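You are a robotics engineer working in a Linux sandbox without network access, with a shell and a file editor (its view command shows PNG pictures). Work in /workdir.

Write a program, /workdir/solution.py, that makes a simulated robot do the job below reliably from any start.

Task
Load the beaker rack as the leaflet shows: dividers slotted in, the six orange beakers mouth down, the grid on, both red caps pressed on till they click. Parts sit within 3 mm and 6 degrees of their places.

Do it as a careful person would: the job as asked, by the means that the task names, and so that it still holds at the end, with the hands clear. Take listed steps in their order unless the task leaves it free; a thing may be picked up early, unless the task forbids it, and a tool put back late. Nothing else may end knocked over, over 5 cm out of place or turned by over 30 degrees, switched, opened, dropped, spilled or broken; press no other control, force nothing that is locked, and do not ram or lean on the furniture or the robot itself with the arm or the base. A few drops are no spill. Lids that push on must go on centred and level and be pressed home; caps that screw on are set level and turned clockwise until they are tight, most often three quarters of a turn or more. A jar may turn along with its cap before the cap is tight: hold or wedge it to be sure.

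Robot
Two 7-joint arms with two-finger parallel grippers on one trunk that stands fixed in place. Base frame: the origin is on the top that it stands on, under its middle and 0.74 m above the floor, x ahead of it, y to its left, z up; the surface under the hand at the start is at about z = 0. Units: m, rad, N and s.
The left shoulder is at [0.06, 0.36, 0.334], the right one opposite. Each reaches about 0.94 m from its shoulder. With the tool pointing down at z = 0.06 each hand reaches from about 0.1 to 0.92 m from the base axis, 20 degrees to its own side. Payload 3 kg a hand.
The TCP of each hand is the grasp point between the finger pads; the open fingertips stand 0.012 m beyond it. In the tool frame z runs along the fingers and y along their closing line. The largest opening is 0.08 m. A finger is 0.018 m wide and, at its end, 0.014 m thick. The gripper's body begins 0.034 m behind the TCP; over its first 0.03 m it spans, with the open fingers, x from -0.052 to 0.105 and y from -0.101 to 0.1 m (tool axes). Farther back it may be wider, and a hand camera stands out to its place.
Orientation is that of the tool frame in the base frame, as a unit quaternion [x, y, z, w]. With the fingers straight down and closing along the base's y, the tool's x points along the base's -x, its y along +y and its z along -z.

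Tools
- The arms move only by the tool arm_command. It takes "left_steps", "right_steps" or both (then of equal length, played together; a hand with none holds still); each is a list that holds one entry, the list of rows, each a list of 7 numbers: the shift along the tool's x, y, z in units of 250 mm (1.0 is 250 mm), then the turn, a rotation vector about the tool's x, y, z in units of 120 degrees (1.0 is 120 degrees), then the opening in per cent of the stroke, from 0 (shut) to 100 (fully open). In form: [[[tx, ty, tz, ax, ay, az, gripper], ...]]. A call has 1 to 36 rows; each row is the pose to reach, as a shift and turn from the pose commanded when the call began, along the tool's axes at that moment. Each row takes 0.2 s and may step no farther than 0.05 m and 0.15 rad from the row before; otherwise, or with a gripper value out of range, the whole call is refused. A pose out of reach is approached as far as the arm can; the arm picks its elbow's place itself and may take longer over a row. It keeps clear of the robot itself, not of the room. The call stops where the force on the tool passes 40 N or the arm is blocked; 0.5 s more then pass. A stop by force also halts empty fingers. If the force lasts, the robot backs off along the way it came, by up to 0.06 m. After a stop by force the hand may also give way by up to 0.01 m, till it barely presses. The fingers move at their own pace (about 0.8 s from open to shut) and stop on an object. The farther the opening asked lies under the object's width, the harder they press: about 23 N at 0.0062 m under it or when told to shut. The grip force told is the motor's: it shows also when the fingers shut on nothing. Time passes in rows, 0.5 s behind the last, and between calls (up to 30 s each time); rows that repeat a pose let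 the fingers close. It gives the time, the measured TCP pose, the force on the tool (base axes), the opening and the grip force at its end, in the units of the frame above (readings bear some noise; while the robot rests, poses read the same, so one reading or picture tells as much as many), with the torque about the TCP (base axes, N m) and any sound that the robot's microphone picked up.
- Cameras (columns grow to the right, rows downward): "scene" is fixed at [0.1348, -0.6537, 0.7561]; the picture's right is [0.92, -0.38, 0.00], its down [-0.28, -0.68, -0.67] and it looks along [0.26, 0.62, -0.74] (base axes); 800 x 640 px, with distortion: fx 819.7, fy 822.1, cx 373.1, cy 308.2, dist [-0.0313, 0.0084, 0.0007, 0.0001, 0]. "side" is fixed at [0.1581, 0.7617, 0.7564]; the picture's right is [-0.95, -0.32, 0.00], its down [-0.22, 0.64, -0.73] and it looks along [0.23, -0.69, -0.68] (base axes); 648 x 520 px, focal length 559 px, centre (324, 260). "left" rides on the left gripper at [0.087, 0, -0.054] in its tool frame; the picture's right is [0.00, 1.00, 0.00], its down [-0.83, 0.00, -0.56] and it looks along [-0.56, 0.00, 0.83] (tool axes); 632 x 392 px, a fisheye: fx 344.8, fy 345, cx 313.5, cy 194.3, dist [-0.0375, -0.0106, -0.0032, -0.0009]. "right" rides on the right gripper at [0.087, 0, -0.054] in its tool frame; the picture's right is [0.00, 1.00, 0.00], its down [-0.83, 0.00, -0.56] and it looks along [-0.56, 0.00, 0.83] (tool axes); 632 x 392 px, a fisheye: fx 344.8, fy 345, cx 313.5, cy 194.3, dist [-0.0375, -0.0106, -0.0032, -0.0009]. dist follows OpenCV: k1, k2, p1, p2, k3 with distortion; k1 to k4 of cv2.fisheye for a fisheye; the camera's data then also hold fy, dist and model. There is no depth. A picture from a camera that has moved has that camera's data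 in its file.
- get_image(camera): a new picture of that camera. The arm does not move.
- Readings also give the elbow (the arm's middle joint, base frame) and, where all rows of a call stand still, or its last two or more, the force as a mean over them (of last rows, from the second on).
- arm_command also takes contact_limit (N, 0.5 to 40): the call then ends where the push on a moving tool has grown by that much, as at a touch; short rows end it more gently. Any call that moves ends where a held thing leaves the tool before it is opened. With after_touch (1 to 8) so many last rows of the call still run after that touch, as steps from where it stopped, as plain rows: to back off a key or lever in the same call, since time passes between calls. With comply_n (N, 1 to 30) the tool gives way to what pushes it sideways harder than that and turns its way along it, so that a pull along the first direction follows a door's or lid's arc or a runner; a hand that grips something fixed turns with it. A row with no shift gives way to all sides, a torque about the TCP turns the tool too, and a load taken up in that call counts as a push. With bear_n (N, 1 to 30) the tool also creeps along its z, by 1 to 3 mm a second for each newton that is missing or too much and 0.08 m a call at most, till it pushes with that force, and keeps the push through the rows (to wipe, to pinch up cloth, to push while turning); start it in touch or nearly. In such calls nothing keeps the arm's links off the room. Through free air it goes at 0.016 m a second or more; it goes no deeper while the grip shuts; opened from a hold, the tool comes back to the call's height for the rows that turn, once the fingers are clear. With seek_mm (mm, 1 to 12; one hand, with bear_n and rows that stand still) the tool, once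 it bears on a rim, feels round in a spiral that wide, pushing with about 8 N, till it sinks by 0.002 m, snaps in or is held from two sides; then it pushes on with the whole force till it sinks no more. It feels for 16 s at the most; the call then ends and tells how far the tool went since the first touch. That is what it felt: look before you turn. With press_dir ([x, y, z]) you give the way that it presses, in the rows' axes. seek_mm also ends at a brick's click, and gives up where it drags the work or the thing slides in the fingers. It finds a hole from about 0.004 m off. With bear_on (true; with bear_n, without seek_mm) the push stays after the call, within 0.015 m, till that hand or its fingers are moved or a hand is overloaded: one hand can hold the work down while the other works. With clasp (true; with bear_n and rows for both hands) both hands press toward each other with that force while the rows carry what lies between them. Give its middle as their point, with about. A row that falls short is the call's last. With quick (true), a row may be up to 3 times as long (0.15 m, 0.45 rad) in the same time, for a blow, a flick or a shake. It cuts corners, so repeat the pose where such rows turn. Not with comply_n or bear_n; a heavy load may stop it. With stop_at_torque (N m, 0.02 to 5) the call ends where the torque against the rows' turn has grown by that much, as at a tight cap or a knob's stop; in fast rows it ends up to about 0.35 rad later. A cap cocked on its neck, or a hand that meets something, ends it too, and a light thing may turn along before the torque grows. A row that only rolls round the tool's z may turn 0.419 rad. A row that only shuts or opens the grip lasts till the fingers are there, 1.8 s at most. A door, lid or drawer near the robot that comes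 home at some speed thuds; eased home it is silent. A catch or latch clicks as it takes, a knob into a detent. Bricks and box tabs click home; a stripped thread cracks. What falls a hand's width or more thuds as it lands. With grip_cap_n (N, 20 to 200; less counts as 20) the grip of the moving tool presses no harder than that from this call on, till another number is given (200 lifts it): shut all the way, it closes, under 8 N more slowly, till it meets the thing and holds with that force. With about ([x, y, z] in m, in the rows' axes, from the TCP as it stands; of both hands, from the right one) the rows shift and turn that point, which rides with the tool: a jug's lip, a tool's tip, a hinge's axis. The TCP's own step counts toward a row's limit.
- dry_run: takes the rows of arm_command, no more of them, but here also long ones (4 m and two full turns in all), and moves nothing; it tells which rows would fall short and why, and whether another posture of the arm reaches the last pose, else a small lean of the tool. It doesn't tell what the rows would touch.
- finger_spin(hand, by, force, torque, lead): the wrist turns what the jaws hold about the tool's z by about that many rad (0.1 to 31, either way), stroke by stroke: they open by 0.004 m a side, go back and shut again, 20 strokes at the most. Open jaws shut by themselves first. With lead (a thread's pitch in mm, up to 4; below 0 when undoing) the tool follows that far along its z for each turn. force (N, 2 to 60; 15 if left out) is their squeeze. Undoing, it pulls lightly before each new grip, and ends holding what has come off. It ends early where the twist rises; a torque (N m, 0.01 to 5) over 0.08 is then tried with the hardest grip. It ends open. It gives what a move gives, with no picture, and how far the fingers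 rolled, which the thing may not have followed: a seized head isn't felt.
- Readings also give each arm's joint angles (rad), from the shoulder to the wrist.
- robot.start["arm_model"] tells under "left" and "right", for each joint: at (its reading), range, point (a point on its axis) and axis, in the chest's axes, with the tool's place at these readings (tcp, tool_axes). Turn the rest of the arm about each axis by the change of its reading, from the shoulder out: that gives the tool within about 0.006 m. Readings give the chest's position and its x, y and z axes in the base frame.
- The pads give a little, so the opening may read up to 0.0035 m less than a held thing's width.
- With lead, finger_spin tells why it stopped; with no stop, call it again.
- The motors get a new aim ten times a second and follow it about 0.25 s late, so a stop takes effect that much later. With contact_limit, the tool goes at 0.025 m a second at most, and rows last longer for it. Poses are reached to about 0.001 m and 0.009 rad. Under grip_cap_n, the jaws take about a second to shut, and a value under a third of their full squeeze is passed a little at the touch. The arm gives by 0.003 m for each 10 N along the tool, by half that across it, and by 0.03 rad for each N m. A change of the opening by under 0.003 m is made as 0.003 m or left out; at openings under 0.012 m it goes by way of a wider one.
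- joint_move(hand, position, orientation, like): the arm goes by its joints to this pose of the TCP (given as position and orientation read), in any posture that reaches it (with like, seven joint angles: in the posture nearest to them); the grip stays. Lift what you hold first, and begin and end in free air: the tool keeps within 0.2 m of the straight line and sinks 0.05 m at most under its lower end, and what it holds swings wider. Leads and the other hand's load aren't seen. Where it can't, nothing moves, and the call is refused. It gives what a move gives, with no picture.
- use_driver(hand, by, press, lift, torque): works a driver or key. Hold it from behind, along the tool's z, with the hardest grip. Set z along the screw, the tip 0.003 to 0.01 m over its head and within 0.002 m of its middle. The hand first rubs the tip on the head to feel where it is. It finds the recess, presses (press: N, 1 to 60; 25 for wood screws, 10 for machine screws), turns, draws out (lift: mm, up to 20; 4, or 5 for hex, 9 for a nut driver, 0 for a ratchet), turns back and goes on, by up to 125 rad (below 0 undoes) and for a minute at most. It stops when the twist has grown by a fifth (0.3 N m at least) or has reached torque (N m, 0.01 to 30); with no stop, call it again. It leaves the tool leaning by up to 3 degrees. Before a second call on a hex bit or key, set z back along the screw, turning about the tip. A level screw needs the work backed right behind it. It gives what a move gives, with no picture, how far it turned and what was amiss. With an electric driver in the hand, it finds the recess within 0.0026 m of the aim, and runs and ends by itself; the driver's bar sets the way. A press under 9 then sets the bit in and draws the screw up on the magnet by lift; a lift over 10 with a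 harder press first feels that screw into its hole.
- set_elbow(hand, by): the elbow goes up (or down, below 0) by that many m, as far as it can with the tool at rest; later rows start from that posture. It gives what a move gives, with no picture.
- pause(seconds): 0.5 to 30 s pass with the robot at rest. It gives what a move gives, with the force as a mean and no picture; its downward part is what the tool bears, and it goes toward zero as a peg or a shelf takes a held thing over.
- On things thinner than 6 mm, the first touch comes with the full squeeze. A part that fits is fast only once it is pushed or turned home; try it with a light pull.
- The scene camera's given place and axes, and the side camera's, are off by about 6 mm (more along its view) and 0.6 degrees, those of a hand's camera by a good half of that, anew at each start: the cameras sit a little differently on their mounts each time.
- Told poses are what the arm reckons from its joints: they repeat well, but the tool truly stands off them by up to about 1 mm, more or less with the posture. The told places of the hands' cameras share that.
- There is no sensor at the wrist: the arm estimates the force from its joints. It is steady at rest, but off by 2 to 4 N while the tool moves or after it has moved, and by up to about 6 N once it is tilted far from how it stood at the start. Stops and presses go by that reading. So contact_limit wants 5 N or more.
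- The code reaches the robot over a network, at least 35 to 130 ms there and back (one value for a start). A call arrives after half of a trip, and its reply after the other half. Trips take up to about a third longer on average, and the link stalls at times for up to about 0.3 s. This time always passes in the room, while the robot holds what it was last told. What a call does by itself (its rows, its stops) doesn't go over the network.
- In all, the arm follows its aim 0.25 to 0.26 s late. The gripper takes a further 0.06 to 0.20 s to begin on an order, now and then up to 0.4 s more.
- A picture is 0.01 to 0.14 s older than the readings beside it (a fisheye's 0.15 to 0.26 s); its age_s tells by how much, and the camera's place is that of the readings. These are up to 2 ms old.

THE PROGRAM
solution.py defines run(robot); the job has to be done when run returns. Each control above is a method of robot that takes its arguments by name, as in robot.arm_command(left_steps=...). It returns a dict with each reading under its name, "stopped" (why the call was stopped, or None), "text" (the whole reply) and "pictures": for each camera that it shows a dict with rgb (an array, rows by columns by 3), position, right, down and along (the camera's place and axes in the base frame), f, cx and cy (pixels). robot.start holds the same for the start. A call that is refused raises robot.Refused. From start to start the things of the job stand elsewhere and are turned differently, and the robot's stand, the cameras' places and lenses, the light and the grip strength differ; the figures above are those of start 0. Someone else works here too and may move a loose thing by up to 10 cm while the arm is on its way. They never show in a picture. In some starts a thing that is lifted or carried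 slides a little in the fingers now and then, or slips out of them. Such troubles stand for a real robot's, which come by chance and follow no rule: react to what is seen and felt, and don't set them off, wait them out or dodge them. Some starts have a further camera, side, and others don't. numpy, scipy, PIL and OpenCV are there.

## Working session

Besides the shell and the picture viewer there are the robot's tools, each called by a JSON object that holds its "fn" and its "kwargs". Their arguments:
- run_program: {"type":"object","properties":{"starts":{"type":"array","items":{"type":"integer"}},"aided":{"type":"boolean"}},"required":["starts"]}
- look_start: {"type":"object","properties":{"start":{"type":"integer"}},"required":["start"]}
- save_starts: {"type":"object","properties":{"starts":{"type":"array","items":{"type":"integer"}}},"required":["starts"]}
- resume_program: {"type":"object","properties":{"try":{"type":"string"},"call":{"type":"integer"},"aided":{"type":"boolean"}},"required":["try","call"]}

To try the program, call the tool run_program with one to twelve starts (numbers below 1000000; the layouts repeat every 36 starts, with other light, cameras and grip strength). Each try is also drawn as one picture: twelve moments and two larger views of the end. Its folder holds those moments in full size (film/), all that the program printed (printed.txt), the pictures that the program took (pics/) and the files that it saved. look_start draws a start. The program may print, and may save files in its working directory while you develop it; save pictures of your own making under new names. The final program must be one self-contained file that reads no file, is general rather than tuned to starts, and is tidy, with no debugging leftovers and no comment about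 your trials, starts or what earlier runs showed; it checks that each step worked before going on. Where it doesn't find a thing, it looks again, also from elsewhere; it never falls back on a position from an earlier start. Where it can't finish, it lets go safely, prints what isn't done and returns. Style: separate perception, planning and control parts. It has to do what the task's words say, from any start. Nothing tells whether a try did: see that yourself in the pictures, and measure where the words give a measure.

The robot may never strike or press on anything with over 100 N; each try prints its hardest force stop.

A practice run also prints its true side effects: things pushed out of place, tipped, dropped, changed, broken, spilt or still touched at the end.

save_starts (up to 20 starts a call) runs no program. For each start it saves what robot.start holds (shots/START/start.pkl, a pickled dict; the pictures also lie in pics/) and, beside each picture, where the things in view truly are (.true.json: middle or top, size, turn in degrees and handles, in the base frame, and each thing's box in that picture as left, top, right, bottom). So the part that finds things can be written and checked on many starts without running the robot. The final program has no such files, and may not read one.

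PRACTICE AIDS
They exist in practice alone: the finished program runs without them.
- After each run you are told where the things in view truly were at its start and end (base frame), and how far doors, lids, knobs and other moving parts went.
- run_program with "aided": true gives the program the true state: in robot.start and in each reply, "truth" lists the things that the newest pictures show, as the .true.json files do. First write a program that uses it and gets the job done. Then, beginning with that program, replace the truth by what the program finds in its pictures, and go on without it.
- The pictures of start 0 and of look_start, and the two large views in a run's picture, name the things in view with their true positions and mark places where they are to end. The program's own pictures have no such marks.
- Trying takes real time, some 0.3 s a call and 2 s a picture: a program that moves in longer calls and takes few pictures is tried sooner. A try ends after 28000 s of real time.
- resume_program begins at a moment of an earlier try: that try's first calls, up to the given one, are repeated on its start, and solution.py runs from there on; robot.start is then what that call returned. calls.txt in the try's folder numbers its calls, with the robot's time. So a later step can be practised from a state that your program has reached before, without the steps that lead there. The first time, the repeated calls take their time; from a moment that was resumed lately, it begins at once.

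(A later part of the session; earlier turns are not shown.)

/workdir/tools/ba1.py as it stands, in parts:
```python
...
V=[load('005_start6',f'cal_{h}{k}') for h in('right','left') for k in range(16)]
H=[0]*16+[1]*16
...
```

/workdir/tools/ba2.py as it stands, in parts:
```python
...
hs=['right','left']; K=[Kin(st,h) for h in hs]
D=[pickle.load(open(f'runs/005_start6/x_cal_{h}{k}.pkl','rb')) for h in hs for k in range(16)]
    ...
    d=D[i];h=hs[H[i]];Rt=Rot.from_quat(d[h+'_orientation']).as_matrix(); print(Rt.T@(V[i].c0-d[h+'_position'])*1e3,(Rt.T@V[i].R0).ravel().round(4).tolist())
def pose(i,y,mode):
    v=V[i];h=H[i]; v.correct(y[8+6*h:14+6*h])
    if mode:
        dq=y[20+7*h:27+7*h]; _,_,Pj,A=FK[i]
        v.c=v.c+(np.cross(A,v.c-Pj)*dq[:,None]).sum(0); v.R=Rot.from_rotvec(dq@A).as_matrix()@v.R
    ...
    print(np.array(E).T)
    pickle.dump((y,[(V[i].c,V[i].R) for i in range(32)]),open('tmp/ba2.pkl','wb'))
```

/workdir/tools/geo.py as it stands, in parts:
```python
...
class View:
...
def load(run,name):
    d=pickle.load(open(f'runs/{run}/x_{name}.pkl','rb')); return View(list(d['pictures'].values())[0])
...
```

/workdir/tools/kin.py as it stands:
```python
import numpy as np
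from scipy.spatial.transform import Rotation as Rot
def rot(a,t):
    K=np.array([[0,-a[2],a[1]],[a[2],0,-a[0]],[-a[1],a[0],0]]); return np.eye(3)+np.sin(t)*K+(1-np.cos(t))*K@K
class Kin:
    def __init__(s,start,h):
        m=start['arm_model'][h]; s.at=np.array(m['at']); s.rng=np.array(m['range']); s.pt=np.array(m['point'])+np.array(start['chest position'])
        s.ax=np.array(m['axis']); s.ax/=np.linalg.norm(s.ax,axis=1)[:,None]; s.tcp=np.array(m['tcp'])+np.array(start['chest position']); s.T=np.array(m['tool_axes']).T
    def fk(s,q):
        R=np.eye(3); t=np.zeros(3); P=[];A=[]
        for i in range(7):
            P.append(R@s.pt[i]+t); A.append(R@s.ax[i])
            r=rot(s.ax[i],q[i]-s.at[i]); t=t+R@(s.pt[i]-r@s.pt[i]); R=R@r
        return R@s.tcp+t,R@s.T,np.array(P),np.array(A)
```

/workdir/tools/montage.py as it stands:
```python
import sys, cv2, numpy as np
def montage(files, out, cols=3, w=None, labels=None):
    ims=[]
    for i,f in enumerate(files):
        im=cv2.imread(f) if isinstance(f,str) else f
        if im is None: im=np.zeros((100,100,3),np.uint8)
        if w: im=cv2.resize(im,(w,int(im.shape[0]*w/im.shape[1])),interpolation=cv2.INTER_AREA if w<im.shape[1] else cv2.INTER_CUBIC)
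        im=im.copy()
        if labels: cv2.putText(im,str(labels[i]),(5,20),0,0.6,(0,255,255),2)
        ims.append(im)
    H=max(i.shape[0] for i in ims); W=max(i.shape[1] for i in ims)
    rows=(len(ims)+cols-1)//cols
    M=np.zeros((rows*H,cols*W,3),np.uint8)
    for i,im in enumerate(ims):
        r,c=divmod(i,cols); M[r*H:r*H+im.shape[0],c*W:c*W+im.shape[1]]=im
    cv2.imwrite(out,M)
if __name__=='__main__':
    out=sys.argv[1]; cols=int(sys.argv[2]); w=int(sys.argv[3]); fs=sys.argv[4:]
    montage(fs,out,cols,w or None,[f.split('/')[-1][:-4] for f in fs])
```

{"fn": "run_program", "kwargs": {"starts": [6]}}

```text
start 6: the program ran to its end; ended at 84 s after 63 calls; force stops 0; side effects: none; picture: runs/006_start6/film.png
truly, at the start (base frame, m): small blue beaker rack middle [0.255, -0.011, 0.057], turned -160.0 degrees; long divider middle [0.335, 0.228, 0.036], turned 0.0 degrees; short divider middle [0.335, 0.28, 0.036], turned 0.0 degrees; short divider middle [0.335, 0.332, 0.036], turned 0.0 degrees; orange beaker middle [0.247, -0.168, 0.04], turned 3.0 degrees; orange beaker middle [0.133, -0.215, 0.04], turned 2.0 degrees; orange beaker middle [0.348, -0.169, 0.04], turned -2.0 degrees; orange beaker middle [0.299, -0.29, 0.04], turned -28.0 degrees; orange beaker middle [0.458, -0.164, 0.04], turned -30.0 degrees; orange beaker middle [0.473, -0.287, 0.04], turned 11.0 degrees; hold-down grid middle [0.48, 0.035, 0.014], turned -93.0 degrees; red locking cap middle [0.386, 0.446, 0.01], turned -124.0 degrees; red locking cap middle [0.181, 0.185, 0.01], turned 24.0 degrees; beaker rack leaflet middle [0.648, -0.013, 0.133], turned -90.0 degrees
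truly, at the end (base frame, m): small blue beaker rack middle [0.255, -0.011, 0.057], turned -160.0 degrees; long divider middle [0.335, 0.228, 0.036], turned 0.0 degrees; short divider middle [0.335, 0.28, 0.036], turned 0.0 degrees; short divider middle [0.335, 0.332, 0.036], turned 0.0 degrees; orange beaker middle [0.247, -0.168, 0.04], turned 3.0 degrees; orange beaker middle [0.133, -0.215, 0.04], turned 2.0 degrees; orange beaker middle [0.348, -0.169, 0.04], turned -2.0 degrees; orange beaker middle [0.299, -0.29, 0.04], turned -28.0 degrees; orange beaker middle [0.458, -0.164, 0.04], turned -30.0 degrees; orange beaker middle [0.473, -0.287, 0.04], turned 11.0 degrees; hold-down grid middle [0.48, 0.035, 0.014], turned -93.0 degrees; red locking cap middle [0.386, 0.446, 0.01], turned -124.0 degrees; red locking cap middle [0.181, 0.185, 0.01], turned 24.0 degrees; spacer sleeve middle [0.315, 0.595, 0.015], turned 0.0 degrees
-0.1    0.2  ] err mm [ 0.1  0.  -0.2] rot [-0.24  0.24 -0.28] stop None F [-1.9, 0.4, 0.8] w 0.08 0.1 q [0.803, -0.134, -0.155, 2.608, -0.035, 0.672, -0.894] t 61.2 []
right to [ 0.4015 -0.1     0.2   ] err mm [-0.4  0.  -0.1] rot [-0.24  0.24  0.02] stop None F [-1.7, 0.1, 0.8] w 0.08 0.1 q [0.803, -0.134, -0.155, 2.608, -0.035, 0.672, -0.902] t 62.1 []
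right to [ 0.401 -0.1    0.2  ] err mm [ 0.1  0.  -0.2] rot [-0.24  0.24  0.12] stop None F [-1.8, 0.1, 0.8] w 0.08 0.0 q [0.803, -0.134, -0.155, 2.608, -0.035, 0.672, -0.902] t 62.9 []
right to [ 0.4005 -0.1     0.2   ] err mm [-0.3  0.  -0.2] rot [-0.16  0.16 -0.1 ] stop None F [-1.5, 0.3, 0.3] w 0.08 0.0 q [0.803, -0.136, -0.154, 2.611, -0.035, 0.672, -0.892] t 63.9 []
right to [ 0.4 -0.1  0.2] err mm [ 0.2  0.  -0.2] rot [-0.16  0.16 -0.16] stop None F [-1.5, 0.4, 0.3] w 0.08 0.1 q [0.803, -0.136, -0.154, 2.611, -0.035, 0.672, -0.892] t 64.8 []
right to [ 0.4  -0.1   0.18] err mm [ 0.  -0.1 -0. ] rot [-0.16  0.16 -0.16] stop None F [-1.3, 1.0, 1.6] w 0.08 0.0 q [0.803, -0.089, -0.154, 2.623, -0.024, 0.613, -0.899] t 66.4 []
right to [ 0.4  -0.1   0.16] err mm [ 0.2 -0.3  0. ] rot [-0.16  0.16 -0.16] stop None F [0.5, 0.0, 0.7] w 0.08 0.1 q [0.801, -0.037, -0.152, 2.63, -0.012, 0.552, -0.909] t 67.8 []
{'stopped': None, 'text': 'right hand would fall short: row 2 (row 2: the arm is stretched; short by 0.153 m and 0.0 rad; no clear posture reaches the last pose from here)', 'right hand would fall short': 'row 2 (row 2: the arm is stretched; short by 0.153 m and 0.0 rad; no clear posture reaches the last pose from here)', 'pictures': {}}
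right to [0.45 0.   0.35] err mm [-0.3  0.3 -0.1] rot [-0.16  0.16  0.  ] stop None F [-1.4, -0.1, 0.5] w 0.08 0.1 q [0.822, -0.061, -0.075, 2.093, -0.005, 1.115, -0.82] t 69.5 []
right to [0.45 0.   0.35] err mm [0.2 0.5 0.3] rot [0.26 0.03 0.25] stop None F [-0.2, -0.5, 2.4] w 0.08 0.0 q [0.67, 0.468, -0.164, 1.443, 0.543, 2.084, -2.604] t 72.7 []
right to [0.45 0.   0.35] err mm [0.7 0.  0.4] rot [ 0.    0.16 -0.08] stop None F [-1.0, -0.2, -1.0] w 0.08 0.0 q [0.869, -0.061, -0.122, 2.093, -0.007, 1.112, -0.82] t 76.0 []
jm right [0.3  0.   0.25] err mm [-0.4 -0.4  0.5] rot [ 0.1  -0.06 -0.  ] stop None F [-0.1, 0.7, -0.7] q [0.747, -0.237, 0.237, 2.557, 0.075, 0.815, 1.974] t 80.6
jm right [ 0.35 -0.36  0.25] err mm [-0.2  0.2  0.1] rot [-0.11 -0.23  0.  ] stop None F [-0.1, 1.6, 0.0] q [0.037, -0.752, -0.042, 2.965, -0.037, 0.925, 0.028] t 84.0
['Refused', 'start']
```

```bash
cd /workdir; cat runs/006_start6/printed.txt | sed -e 's/stop None//' -e 's/w 0.08 0..//' | cut -c1-200 | head -75; python3 - <<'E'
import sys,cv2; sys.path.insert(0,'tools')
from montage import montage
from geo import *
montage([load('006_start6',n).rgb[...,::-1] for n in ['pole','s']],'tmp/c.png',2,800)
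E
```

```text
right to [ 0.6181 -0.2486  0.4   ] err mm [-0.1  0.2  0.5] rot [ 0.   -0.11  0.  ]  F [-0.5, 0.1, -1.1]  q [0.103, 0.024, 0.094, 1.862, -0.002, 1.255, 0.199] t 1.2 []
left to [0.6265 0.215  0.4   ] err mm [-0.5  0.4 -0.5] rot [ 0.   -0.11  0.  ]  F [-0.9, -0.6, -1.0]  q [0.157, 0.072, 0.096, 1.805, -0.007, 1.265, 0.255] t 2.5 []
jm left [0.3  0.7  0.45] err mm [-0.7  0.2 -0.2] rot [ 0.15 -0.05  0.03]  F [-0.8, -1.0, -0.9] q [-0.922, -0.457, -0.03, 2.232, -0.014, 1.363, 0.016] t 5.2
time: 5.2
left_position: [0.2993, 0.7002, 0.4498]
left_orientation: [-0.462, 0.887, 0.001, 0.001]
left_ft_force: [-0.8, -1.0, -0.9]
left_moment: [0.16, -0.11, 0.02]
left_width: 0.08
left_finger_force: 0.1
left_joint angles: [-0.922, -0.457, -0.03, 2.232, -0.014, 1.363, 0.016]
left_elbow: [0.0181, 0.309, 0.6539]
right_position: [0.618, -0.2481, 0.4]
right_orientation: [0.0, 1.0, 0.0, 0.0]
right_ft_force: [-0.8, 0.6, -1.0]
right_moment: [-0.22, -0.01, 0.06]
right_width: 0.08
right_finger_force: 0.0
right_joint angles: [0.103, 0.026, 0.094, 1.862, -0.002, 1.255, 0.199]
right_elbow: [0.1492, -0.343, 0.6479]
chest position: [0.0, 0.0001, 0.3341]
chest axes: [[1.0, 0.0001, 0.0], [-0.0001, 1.0, 0.0], [0.0, 0.0, 1.0]]
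pause left [0.3  0.7  0.45] err mm [-0.1  0.3 -0.4] rot [0.1  0.05 0.03]  F [-0.7, -0.9, -1.0] q [-0.92, -0.456, -0.03, 2.232, -0.014, 1.363, 0.016] t 6.8
jm right [0.3 0.  0.2] err mm [-0.4  0.1 -0.1] rot [ 0.17 -0.19 -0.09]  F [-0.7, -1.7, -0.6] q [0.911, -0.127, 0.073, 2.602, 0.014, 0.661, 0.45] t 9.1
pause right [0.3 0.  0.2] err mm [-0.1  0.  -0.1] rot [ 0.17 -0.19 -0.09]  F [-0.7, -1.8, -0.6] q [0.911, -0.126, 0.073, 2.602, 0.016, 0.661, 0.45] t 10.2
pause right [0.3 0.  0.2] err mm [-0.1  0.  -0.1] rot [ 0.17 -0.19 -0.09]  F [-0.7, -1.8, -0.5] q [0.911, -0.126, 0.073, 2.602, 0.016, 0.661, 0.45] t 11.8
right to [ 0.25 -0.02  0.16] err mm [-0.2 -0.1 -0.1] rot [ 0.15 -0.21 -0.19]  F [-0.3, -1.5, 0.1]  q [0.929, -0.141, 0.141, 2.761, 0.035, 0.517, 0.691] t 12.8 []
pause right [ 0.25 -0.02  0.16] err mm [ 0.   0.1 -0.1] rot [ 0.15 -0.21  0.04]  F [-0.3, -1.5, 0.1] q [0.929, -0.14, 0.14, 2.758, 0.037, 0.52, 0.686] t 13.9
pause right [ 0.25 -0.02  0.16] err mm [ 0.   0.1 -0.1] rot [ 0.15 -0.21  0.04]  F [-0.4, -1.5, 0.0] q [0.929, -0.14, 0.14, 2.758, 0.037, 0.52, 0.686] t 15.5
right to [ 0.25 -0.02  0.16] err mm [0.  0.1 0. ] rot [ 0.15 -0.21  0.04]  F [-0.3, -1.5, 0.0]  q [0.929, -0.14, 0.14, 2.758, 0.037, 0.52, 0.686] t 16.8 []
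right to [ 0.2505 -0.02    0.16  ] err mm [-0.4  0.1  0. ] rot [ 0.15 -0.21 -0.06]  F [-0.4, -1.5, 0.1]  q [0.929, -0.14, 0.14, 2.758, 0.037, 0.52, 0.686] t 17.6 []
right to [ 0.251 -0.02   0.16 ] err mm [0.  0.3 0. ] rot [ 0.15 -0.21 -0.16]  F [-0.4, -1.5, 0.1]  q [0.927, -0.138, 0.14, 2.756, 0.037, 0.52, 0.684] t 18.4 []
right to [ 0.2515 -0.02    0.16  ] err mm [-0.6  0.3  0. ] rot [ 0.15 -0.21 -0.26]  F [-0.4, -1.5, 0.2]  q [0.927, -0.14, 0.14, 2.756, 0.037, 0.52, 0.684] t 19.2 []
right to [ 0.251 -0.02   0.16 ] err mm [-0.1  0.3  0. ] rot [ 0.15 -0.21 -0.16]  F [-0.4, -1.5, 0.1]  q [0.927, -0.14, 0.14, 2.756, 0.037, 0.52, 0.684] t 20.0 []
right to [ 0.2505 -0.02    0.16  ] err mm [0.4 0.3 0. ] rot [ 0.15 -0.21 -0.06]  F [-0.4, -1.5, 0.2]  q [0.927, -0.14, 0.14, 2.756, 0.037, 0.52, 0.684] t 20.9 []
right to [ 0.25 -0.02  0.16] err mm [0.  0.2 0. ] rot [ 0.15 -0.21  0.04]  F [0.1, -1.6, -0.1]  q [0.929, -0.14, 0.14, 2.758, 0.037, 0.518, 0.686] t 21.7 []
right to [ 0.25 -0.02  0.14] err mm [ 0.1 -0.3  0.4] rot [ 0.15 -0.21  0.04]  F [0.0, -0.4, 0.4]  q [0.922, -0.08, 0.145, 2.765, 0.024, 0.452, 0.695] t 23.3 []
right to [ 0.25 -0.02  0.12] err mm [ 0.1 -0.2 -0.2] rot [ 0.15 -0.21  0.15]  F [-0.4, 0.6, 1.2]  q [0.915, -0.01, 0.147, 2.765, 0.002, 0.386, 0.71] t 24.8 []
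right to [0.33 0.1  0.18] err mm [ 0.1 -0.1  0. ] rot [-0.18  0.19 -0.35]  F [-0.9, -1.7, 0.0]  q [0.937, 0.182, 0.103, 2.267, -0.026, 0.698, 1.761] t 27.0 []
pause right [0.33 0.1  0.18] err mm [ 0.  -0.2  0.2] rot [0.04 0.11 0.01]  F [-1.0, -1.6, 0.2] q [0.937, 0.18, 0.103, 2.271, -0.026, 0.695, 1.756] t 28.1
pause right [0.33 0.1  0.18] err mm [ 0.  -0.2  0.1] rot [0.04 0.11 0.01]  F [-1.0, -1.5, 0.1] q [0.937, 0.18, 0.103, 2.271, -0.026, 0.695, 1.756] t 29.7
right to [0.33 0.1  0.18] err mm [ 0.  -0.2  0.1] rot [0.04 0.11 0.01]  F [-1.0, -1.5, 0.2]  q [0.937, 0.18, 0.103, 2.271, -0.026, 0.695, 1.756] t 30.9 []
right to [0.3305 0.1    0.18  ] err mm [-0.5 -0.2  0.1] rot [ 0.04  0.11 -0.09]  F [-1.0, -1.5, 0.2]  q [0.937, 0.18, 0.103, 2.271, -0.026, 0.695, 1.756] t 31.7 []
right to [0.331 0.1   0.18 ] err mm [ 0.1 -0.1  0.1] rot [-0.07  0.15 -0.19]  F [-0.9, -1.1, 0.4]  q [0.935, 0.182, 0.103, 2.269, -0.026, 0.695, 1.754] t 32.5 []
right to [0.3315 0.1    0.18  ] err mm [-0.5 -0.1  0.1] rot [ 0.04  0.11 -0.29]  F [-0.9, -1.2, 0.5]  q [0.935, 0.182, 0.103, 2.269, -0.026, 0.695, 1.754] t 33.3 []
right to [0.331 0.1   0.18 ] err mm [ 0.  -0.1  0.1] rot [ 0.04  0.11 -0.19]  F [-0.9, -1.2, 0.5]  q [0.935, 0.182, 0.103, 2.269, -0.026, 0.695, 1.754] t 34.2 []
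right to [0.3305 0.1    0.18  ] err mm [-0.3 -0.1 -0.1] rot [ 0.04  0.11 -0.09]  F [-1.0, -0.7, 0.6]  q [0.935, 0.18, 0.103, 2.271, -0.026, 0.695, 1.756] t 35.0 []
right to [0.33 0.1  0.18] err mm [0.1 0.  0. ] rot [0.04 0.11 0.01]  F [-0.9, -0.8, 0.6]  q [0.935, 0.18, 0.103, 2.271, -0.026, 0.695, 1.756] t 35.8 []
right to [0.33 0.1  0.16] err mm [0.  0.1 0. ] rot [-0.07  0.15  0.01]  F [1.3, -0.4, 0.6]  q [1.002, 0.22, 0.038, 2.278, -0.01, 0.648, 1.745] t 37.4 []
right to [0.33 0.1  0.14] err mm [ 0.4 -0.2 -0.3] rot [0.04 0.11 0.01]  F [-0.1, 0.2, 0.8]  q [1.0, 0.262, 0.038, 2.281, -0.014, 0.6, 1.747] t 38.8 []
right to [ 0.25 -0.02  0.16] err mm [ 0.  -0.2 -0.2] rot [ 0.02 -0.11  0.17]  F [0.9, 0.6, -2.0]  q [0.948, -0.14, 0.119, 2.759, 0.03, 0.52, 0.689] t 41.0 []
pause right [ 0.25 -0.02  0.16] err mm [ 0.1  0.  -0.1] rot [-0.11 -0.02 -0.08]  F [1.1, 0.8, -1.4] q [0.948, -0.138, 0.12, 2.756, 0.03, 0.524, 0.695] t 42.1
pause right [ 0.25 -0.02  0.16] err mm [ 0.1  0.1 -0.1] rot [-0.11 -0.02 -0.08]  F [1.2, 0.8, -1.4] q [0.948, -0.138, 0.12, 2.756, 0.03, 0.524, 0.695] t 44.0
right to [ 0.25 -0.02  0.16] err mm [ 0.1  0.1 -0.1] rot [-0.11 -0.02 -0.08]  F [1.1, 0.8, -1.4]  q [0.948, -0.138, 0.12, 2.756, 0.03, 0.524, 0.695] t 45.2 []
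right to [ 0.2505 -0.02    0.16  ] err mm [-0.4  0.  -0.1] rot [-0.11 -0.02 -0.18]  F [1.2, 0.8, -1.3]  q [0.948, -0.138, 0.12, 2.756, 0.03, 0.524, 0.695] t 46.0 []
right to [ 0.251 -0.02   0.16 ] err mm [0.  0.1 0. ] rot [-0.11 -0.02 -0.28]  F [0.9, 1.1, -1.3]  q [0.946, -0.138, 0.119, 2.754, 0.028, 0.524, 0.693] t 46.8 []
right to [ 0.2515 -0.02    0.16  ] err mm [ 0.2  0.1 -0.3] rot [-0.11 -0.02  0.09]  F [0.8, 0.9, -1.2]  q [0.946, -0.136, 0.117, 2.754, 0.028, 0.524, 0.682] t 47.6 []
right to [ 0.251 -0.02   0.16 ] err mm [ 0.   0.  -0.6] rot [-0.11 -0.02  0.19]  F [0.3, 0.7, -0.6]  q [0.946, -0.136, 0.119, 2.754, 0.028, 0.524, 0.684] t 48.4 []
right to [ 0.2505 -0.02    0.16  ] err mm [ 0.5  0.  -0.5] rot [-0.11 -0.02  0.29]  F [0.4, 0.7, -0.6]  q [0.946, -0.136, 0.119, 2.754, 0.028, 0.524, 0.684] t 49.2 []
right to [ 0.25 -0.02  0.16] err mm [-0.1  0.  -0.4] rot [-0.11 -0.02 -0.08]  F [0.2, 0.6, -0.5]  q [0.946, -0.138, 0.12, 2.756, 0.03, 0.524, 0.695] t 50.1 []
right to [ 0.25 -0.02  0.14] err mm [0.  0.2 0.1] rot [-0.11 -0.02 -0.08]  F [0.2, -0.4, -0.1]  q [0.941, -0.077, 0.126, 2.759, 0.017, 0.459, 0.703] t 51.7 []
right to [ 0.25 -0.02  0.12] err mm [ 0.2  0.  -0.3] rot [-0.11 -0.02 -0.08]  F [-0.5, 0.5, -0.4]  q [0.934, -0.009, 0.127, 2.761, -0.002, 0.391, 0.716] t 53.2 []
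right to [ 0.4 -0.1  0.2] err mm [-0.1 -0.5  0.6] rot [-0.24  0.24  0.16]  F [-1.8, 0.3, 0.6]  q [0.805, -0.14, -0.155, 2.611, -0.033, 0.675, -0.897] t 55.6 []
pause right [ 0.4 -0.1  0.2] err mm [ 0.4  0.  -0.1] rot [-0.24  0.24  0.  ]  F [-1.9, 0.7, 1.0] q [0.803, -0.136, -0.154, 2.611, -0.035, 0.672, -0.892] t 56.7
pause right [ 0.4 -0.1  0.2] err mm [ 0.4  0.  -0.2] rot [-0.24  0.24 -0.08]  F [-1.8, 0.7, 1.1] q [0.803, -0.136, -0.154, 2.611, -0.035, 0.672, -0.892] t 58.4
right to [ 0.4 -0.1  0.2] err mm [ 0.4  0.  -0.2] rot [-0.24  0.24 -0.08]  F [-1.9, 0.7, 1.0]  q [0.803, -0.136, -0.154, 2.611, -0.035, 0.672, -0.892] t 59.6 []
right to [ 0.4005 -0.1     0.2   ] err mm [-0.1  0.  -0.2] rot [-0.24  0.24 -0.18]  F [-1.8, 0.7, 1.0]  q [0.803, -0.136, -0.154, 2.611, -0.035, 0.672, -0.892] t 60.4 []
right to [ 0.401 -0.1    0.2  ] err mm [ 0.1  0.  -0.2] rot [-0.24  0.24 -0.28]  F [-1.9, 0.4, 0.8]  q [0.803, -0.134, -0.155, 2.608, -0.035, 0.672, -0.894] t 61.2 []
right to [ 0.4015 -0.1     0.2   ] err mm [-0.4  0.  -0.1] rot [-0.24  0.24  0.02]  F [-1.7, 0.1, 0.8]  q [0.803, -0.134, -0.155, 2.608, -0.035, 0.672, -0.902] t 62.1 []
right to [ 0.401 -0.1    0.2  ] err mm [ 0.1  0.  -0.2] rot [-0.24  0.24  0.12]  F [-1.8, 0.1, 0.8]  q [0.803, -0.134, -0.155, 2.608, -0.035, 0.672, -0.902] t 62.9 []
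right to [ 0.4005 -0.1     0.2   ] err mm [-0.3  0.  -0.2] rot [-0.16  0.16 -0.1 ]  F [-1.5, 0.3, 0.3]  q [0.803, -0.136, -0.154, 2.611, -0.035, 0.672, -0.892] t 63.9 []
right to [ 0.4 -0.1  0.2] err mm [ 0.2  0.  -0.2] rot [-0.16  0.16 -0.16]  F [-1.5, 0.4, 0.3]  q [0.803, -0.136, -0.154, 2.611, -0.035, 0.672, -0.892] t 64.8 []
right to [ 0.4  -0.1   0.18] err mm [ 0.  -0.1 -0. ] rot [-0.16  0.16 -0.16]  F [-1.3, 1.0, 1.6]  q [0.803, -0.089, -0.154, 2.623, -0.024, 0.613, -0.899] t 66.4 []
right to [ 0.4  -0.1   0.16] err mm [ 0.2 -0.3  0. ] rot [-0.16  0.16 -0.16]  F [0.5, 0.0, 0.7]  q [0.801, -0.037, -0.152, 2.63, -0.012, 0.552, -0.909] t 67.8 []
{'stopped': None, 'text': 'right hand would fall short: row 2 (row 2: the arm is stretched; short by 0.153 m and 0.0 rad; no clear posture reaches the last pose from here)', 'right hand would fall sho
```

View /workdir/tmp/c.png

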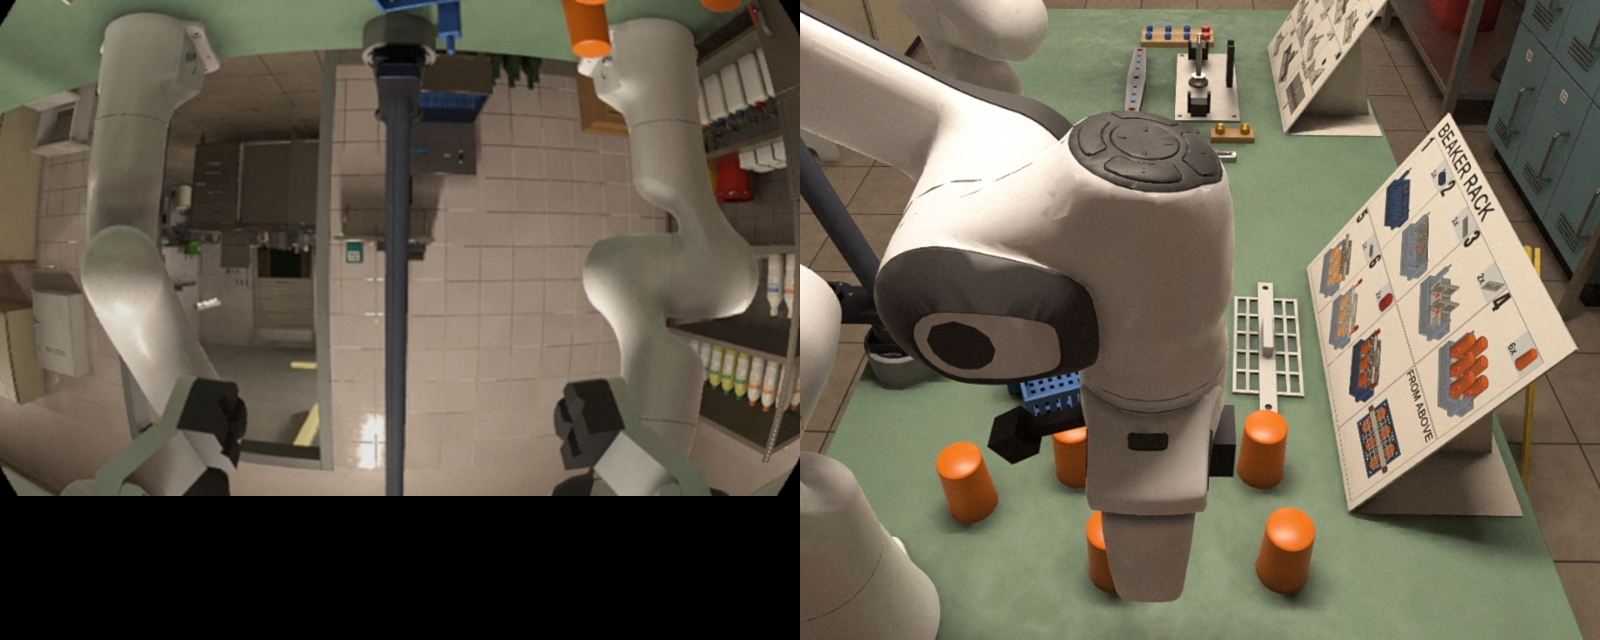

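```bash
cd /workdir; python3 - <<'E'
import sys; sys.path.insert(0,'tools')
from geo import *
from kin import *
np.set_printoptions(precision=3,suppress=True,linewidth=200)
for h in('left','right'):
    A=[];B=[];C=[]
    for s in range(36):
        d=pickle.load(open(f'shots/{s}/start.pkl','rb')); v=View(d['pictures'][h]); Rt=Rot.from_quat(d[h+'_orientation']).as_matrix()
        A.append(np.r_[Rt.T@(v.c-d[h+'_position'])*1e3,(Rt.T@v.R)[:,2]]); k=Kin(d,h)
        B.append(np.r_[k.T.T@(v.c-k.tcp)*1e3,(k.T.T@v.R)[:,2]]); C.append((k.tcp-d[h+'_position'])*1e3)
    for X in (A,B,C): print(h,np.mean(X,0),np.std(X,0))
d=pickle.load(open('shots/0/start.pkl','rb'))
for h in('left','right'):
    k=Kin(d,h); p,R,P,A=k.fk(np.zeros(7)); print(h,p,'\n',R,'\n',np.c_[P,A])
E
```

```text
left [ 86.689   0.032 -53.177  -0.562  -0.      0.827] [0.287 0.252 0.204 0.001 0.001 0.001]
left [ 86.66    0.042 -53.107  -0.562  -0.      0.827] [0.306 0.271 0.192 0.001 0.001 0.   ]
left [-0.028 -0.006  0.072] [0.11  0.154 0.166]
right [ 86.364  -0.067 -53.781  -0.562  -0.      0.827] [0.737 0.491 0.193 0.001 0.001 0.001]
right [ 86.374  -0.067 -53.73   -0.562  -0.      0.827] [0.714 0.479 0.166 0.001 0.001 0.   ]
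right [ 0.011 -0.008  0.053] [0.137 0.169 0.169]
left [-0.028  0.36   1.241] 
 [[ 1. -0. -0.]
 [ 0.  1. -0.]
 [ 0.  0.  1.]] 
 [[ 0.06   0.36   0.334  0.     0.    -1.   ]
 [ 0.06   0.36   0.334 -0.     1.     0.   ]
 [ 0.06   0.36   0.65   0.     0.    -1.   ]
 [ 0.142  0.36   0.65  -0.     1.     0.   ]
 [ 0.06   0.36   1.034  0.    -0.    -1.   ]
 [ 0.06   0.36   1.034 -0.     1.     0.   ]
 [-0.028  0.36   1.141  0.     0.    -1.   ]]
right [-0.028 -0.36   1.241] 
 [[ 1. -0.  0.]
 [ 0.  1.  0.]
 [-0. -0.  1.]] 
 [[ 0.06  -0.36   0.334  0.     0.     1.   ]
 [ 0.06  -0.36   0.334  0.     1.     0.   ]
 [ 0.06  -0.36   0.65  -0.     0.     1.   ]
 [ 0.142 -0.36   0.65   0.     1.    -0.   ]
 [ 0.06  -0.36   1.034 -0.     0.     1.   ]
 [ 0.06  -0.36   1.034 -0.     1.    -0.   ]
 [-0.028 -0.36   1.141  0.     0.     1.   ]]
```

```bash
cd /workdir; python3 - <<'E'
s=open('tools/ba2.py').read()
s=s.replace("def pose(i,y,mode):","""N=np.array([[0,-0.8268,-0.5625],[1,0,0],[0,-0.5625,0.8268]])
for i in range(32):
    d=D[i];h=hs[H[i]];Rt=Rot.from_quat(d[h+'_orientation']).as_matrix()
    c=Rt@[0.0867,0,-0.0535]+d[h+'_position']; print(i,(V[i].c0-c)*1e3,Rot.from_matrix(V[i].R0@(Rt@N).T).as_rotvec()*1e3)
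    V[i].c0=c; V[i].R0=Rt@N
def pose(i,y,mode):""").replace("tmp/ba2.pkl","tmp/ba3.pkl")
open('tmp/ba3.py','w').write(s)
E
python3 tmp/ba3.py
```

```text
fk err [0.38 0.3  0.29]
[ 86.17  -0.33 -54.21] [0.0012, -0.8269, -0.5624, 1.0, 0.0023, -0.0012, 0.0023, -0.5624, 0.8269]
[ 86.37  -0.75 -53.94] [-0.0006, -0.8264, -0.5631, 1.0, -0.0005, -0.0003, -0.0, -0.5631, 0.8264]
[ 87.29   0.29 -53.75] [0.0004, -0.8278, -0.561, 1.0, -0.0005, 0.0013, -0.0014, -0.561, 0.8278]
[ 86.81   0.57 -53.22] [-0.0001, -0.8266, -0.5628, 1.0, 0.0006, -0.001, 0.0011, -0.5628, 0.8266]
0 [ 0.74 -0.33  0.48] [-1.7   0.1   1.94]
1 [ 0.94 -0.51 -0.01] [0.31 1.12 0.74]
2 [ 0.98 -0.51 -0.24] [-0.6  -0.39  0.47]
3 [ 0.74 -0.75 -0.12] [-0.35 -1.04  0.26]
4 [ 1.   -0.39  0.1 ] [ 0.03 -0.5  -0.52]
5 [ 0.76 -0.29  0.44] [ 0.5  -0.45 -0.62]
6 [ 0.65 -0.5   0.4 ] [-0.14 -1.3   0.13]
7 [ 0.54 -0.46  0.17] [ 0.55 -0.95  0.08]
8 [ 0.61 -0.7   0.25] [ 0.71 -0.02 -0.  ]
9 [ 0.59 -0.29  0.25] [-1.37 -1.84  0.38]
10 [ 0.99 -0.09  0.3 ] [-0.56  1.2   1.  ]
11 [ 0.95 -0.71  0.15] [-0.03 -0.66  1.17]
12 [ 0.69 -0.35  0.85] [-2.22 -0.67  0.05]
13 [ 0.76 -0.42  0.17] [-0.33 -0.45  0.69]
14 [ 0.92 -0.82  0.18] [ 0.76  0.13 -0.45]
15 [ 1.21 -0.61  0.48] [-0.5   1.59  0.59]
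16 [-0.08  0.48 -0.47] [ 0.09 -0.95 -0.01]
17 [-0.18  0.68 -0.47] [-0.34 -1.05 -0.27]
18 [ 0.08  0.26 -0.34] [-0.04  0.31  0.11]
19 [-0.38  0.34 -0.37] [-0.8  -0.73 -0.88]
20 [-0.11  0.57 -0.27] [-1.14 -0.42 -0.07]
21 [ 0.07  0.28 -0.43] [-0.21 -1.66 -0.27]
22 [-0.23  0.17 -0.43] [ 0.78  0.16 -1.52]
23 [ 0.13  0.22 -0.22] [-1.64 -1.23  0.57]
24 [-0.29  0.33 -0.17] [-1.08 -1.39  0.94]
25 [-0.22  0.11 -0.28] [ 0.38 -0.06  0.01]
26 [-0.32  0.25 -0.44] [-0.89 -1.2  -2.6 ]
27 [-0.13  0.42 -0.13] [-0.03 -0.78  0.42]
28 [-0.01  0.17 -0.46] [ 0.54 -1.3   0.45]
29 [-0.04  0.79 -0.42] [-1.55  0.14 -0.79]
30 [-0.2   0.28 -0.56] [-0.48 -0.19  1.03]
31 [-0.22  0.37 -0.43] [ 0.05 -0.34  0.66]
mode 0 med 0.18411914711808208 rack [255.05 -11.19   7.75   0.35  -0.94 357.93  12.13  12.6 ] 20.50803806661596 
 [[ -1.24  -2.41   4.29   2.55   1.22  -5.84]
 [  3.22  -3.41   0.55 -10.35   0.26   2.1 ]] 
 [[0. 0. 0. 0. 0. 0. 0.]
 [0. 0. 0. 0. 0. 0. 0.]]
12.134989577434844 12.59901616646788
[[ 0.11  0.18 -0.06 -0.07  0.01  0.22  0.21  0.01  0.01 -0.3   0.42 -0.09 -0.11 -0.06  0.01 -0.18 -0.02 -0.07 -0.03 -0.02 -0.21  0.54 -0.31 -0.17  0.04 -0.02 -0.08 -0.08  0.07  0.05  0.17]
 [ 0.34 -0.02  0.29  0.39  0.17 -0.26  0.01  0.03  0.11  0.4  -0.07  0.26  0.12  0.16 -0.09 -0.56 -0.32  0.11  0.06  0.07  0.22 -0.15  0.04 -0.38 -0.66  0.04 -0.18 -0.17  0.2  -0.27 -0.03]]
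mode 1 med 0.16031925894122878 rack [255.58 -11.08   7.57   0.41  -1.31 358.51  12.14  12.61] 20.541031129731007 
 [[ -1.21  -2.2    4.31   3.52   1.    -6.13]
 [  3.04  -3.36   0.52 -10.04   0.78   1.75]] 
 [[ 0.04  0.74 -0.82 -0.28 -1.07 -0.79 -0.02]
 [-1.66  0.62  0.37 -0.47 -1.25  0.08  0.01]]
12.139490301554364 12.60535566233887
[[ 0.14  0.17 -0.   -0.16 -0.09  0.09  0.05 -0.1  -0.02 -0.08  0.27 -0.06 -0.01 -0.04  0.1  -0.01  0.06 -0.07  0.12  0.02 -0.25  0.48 -0.33 -0.09  0.28  0.05  0.06 -0.29  0.11  0.07  0.2 ]
 [ 0.12 -0.22  0.11  0.19  0.2  -0.18  0.02 -0.07 -0.02  0.2  -0.07  0.09  0.06 -0.08 -0.09 -0.27 -0.25  0.21  0.15  0.03  0.21 -0.05  0.24 -0.15 -0.31  0.16 -0.05 -0.11  0.28 -0.04  0.01]]
```

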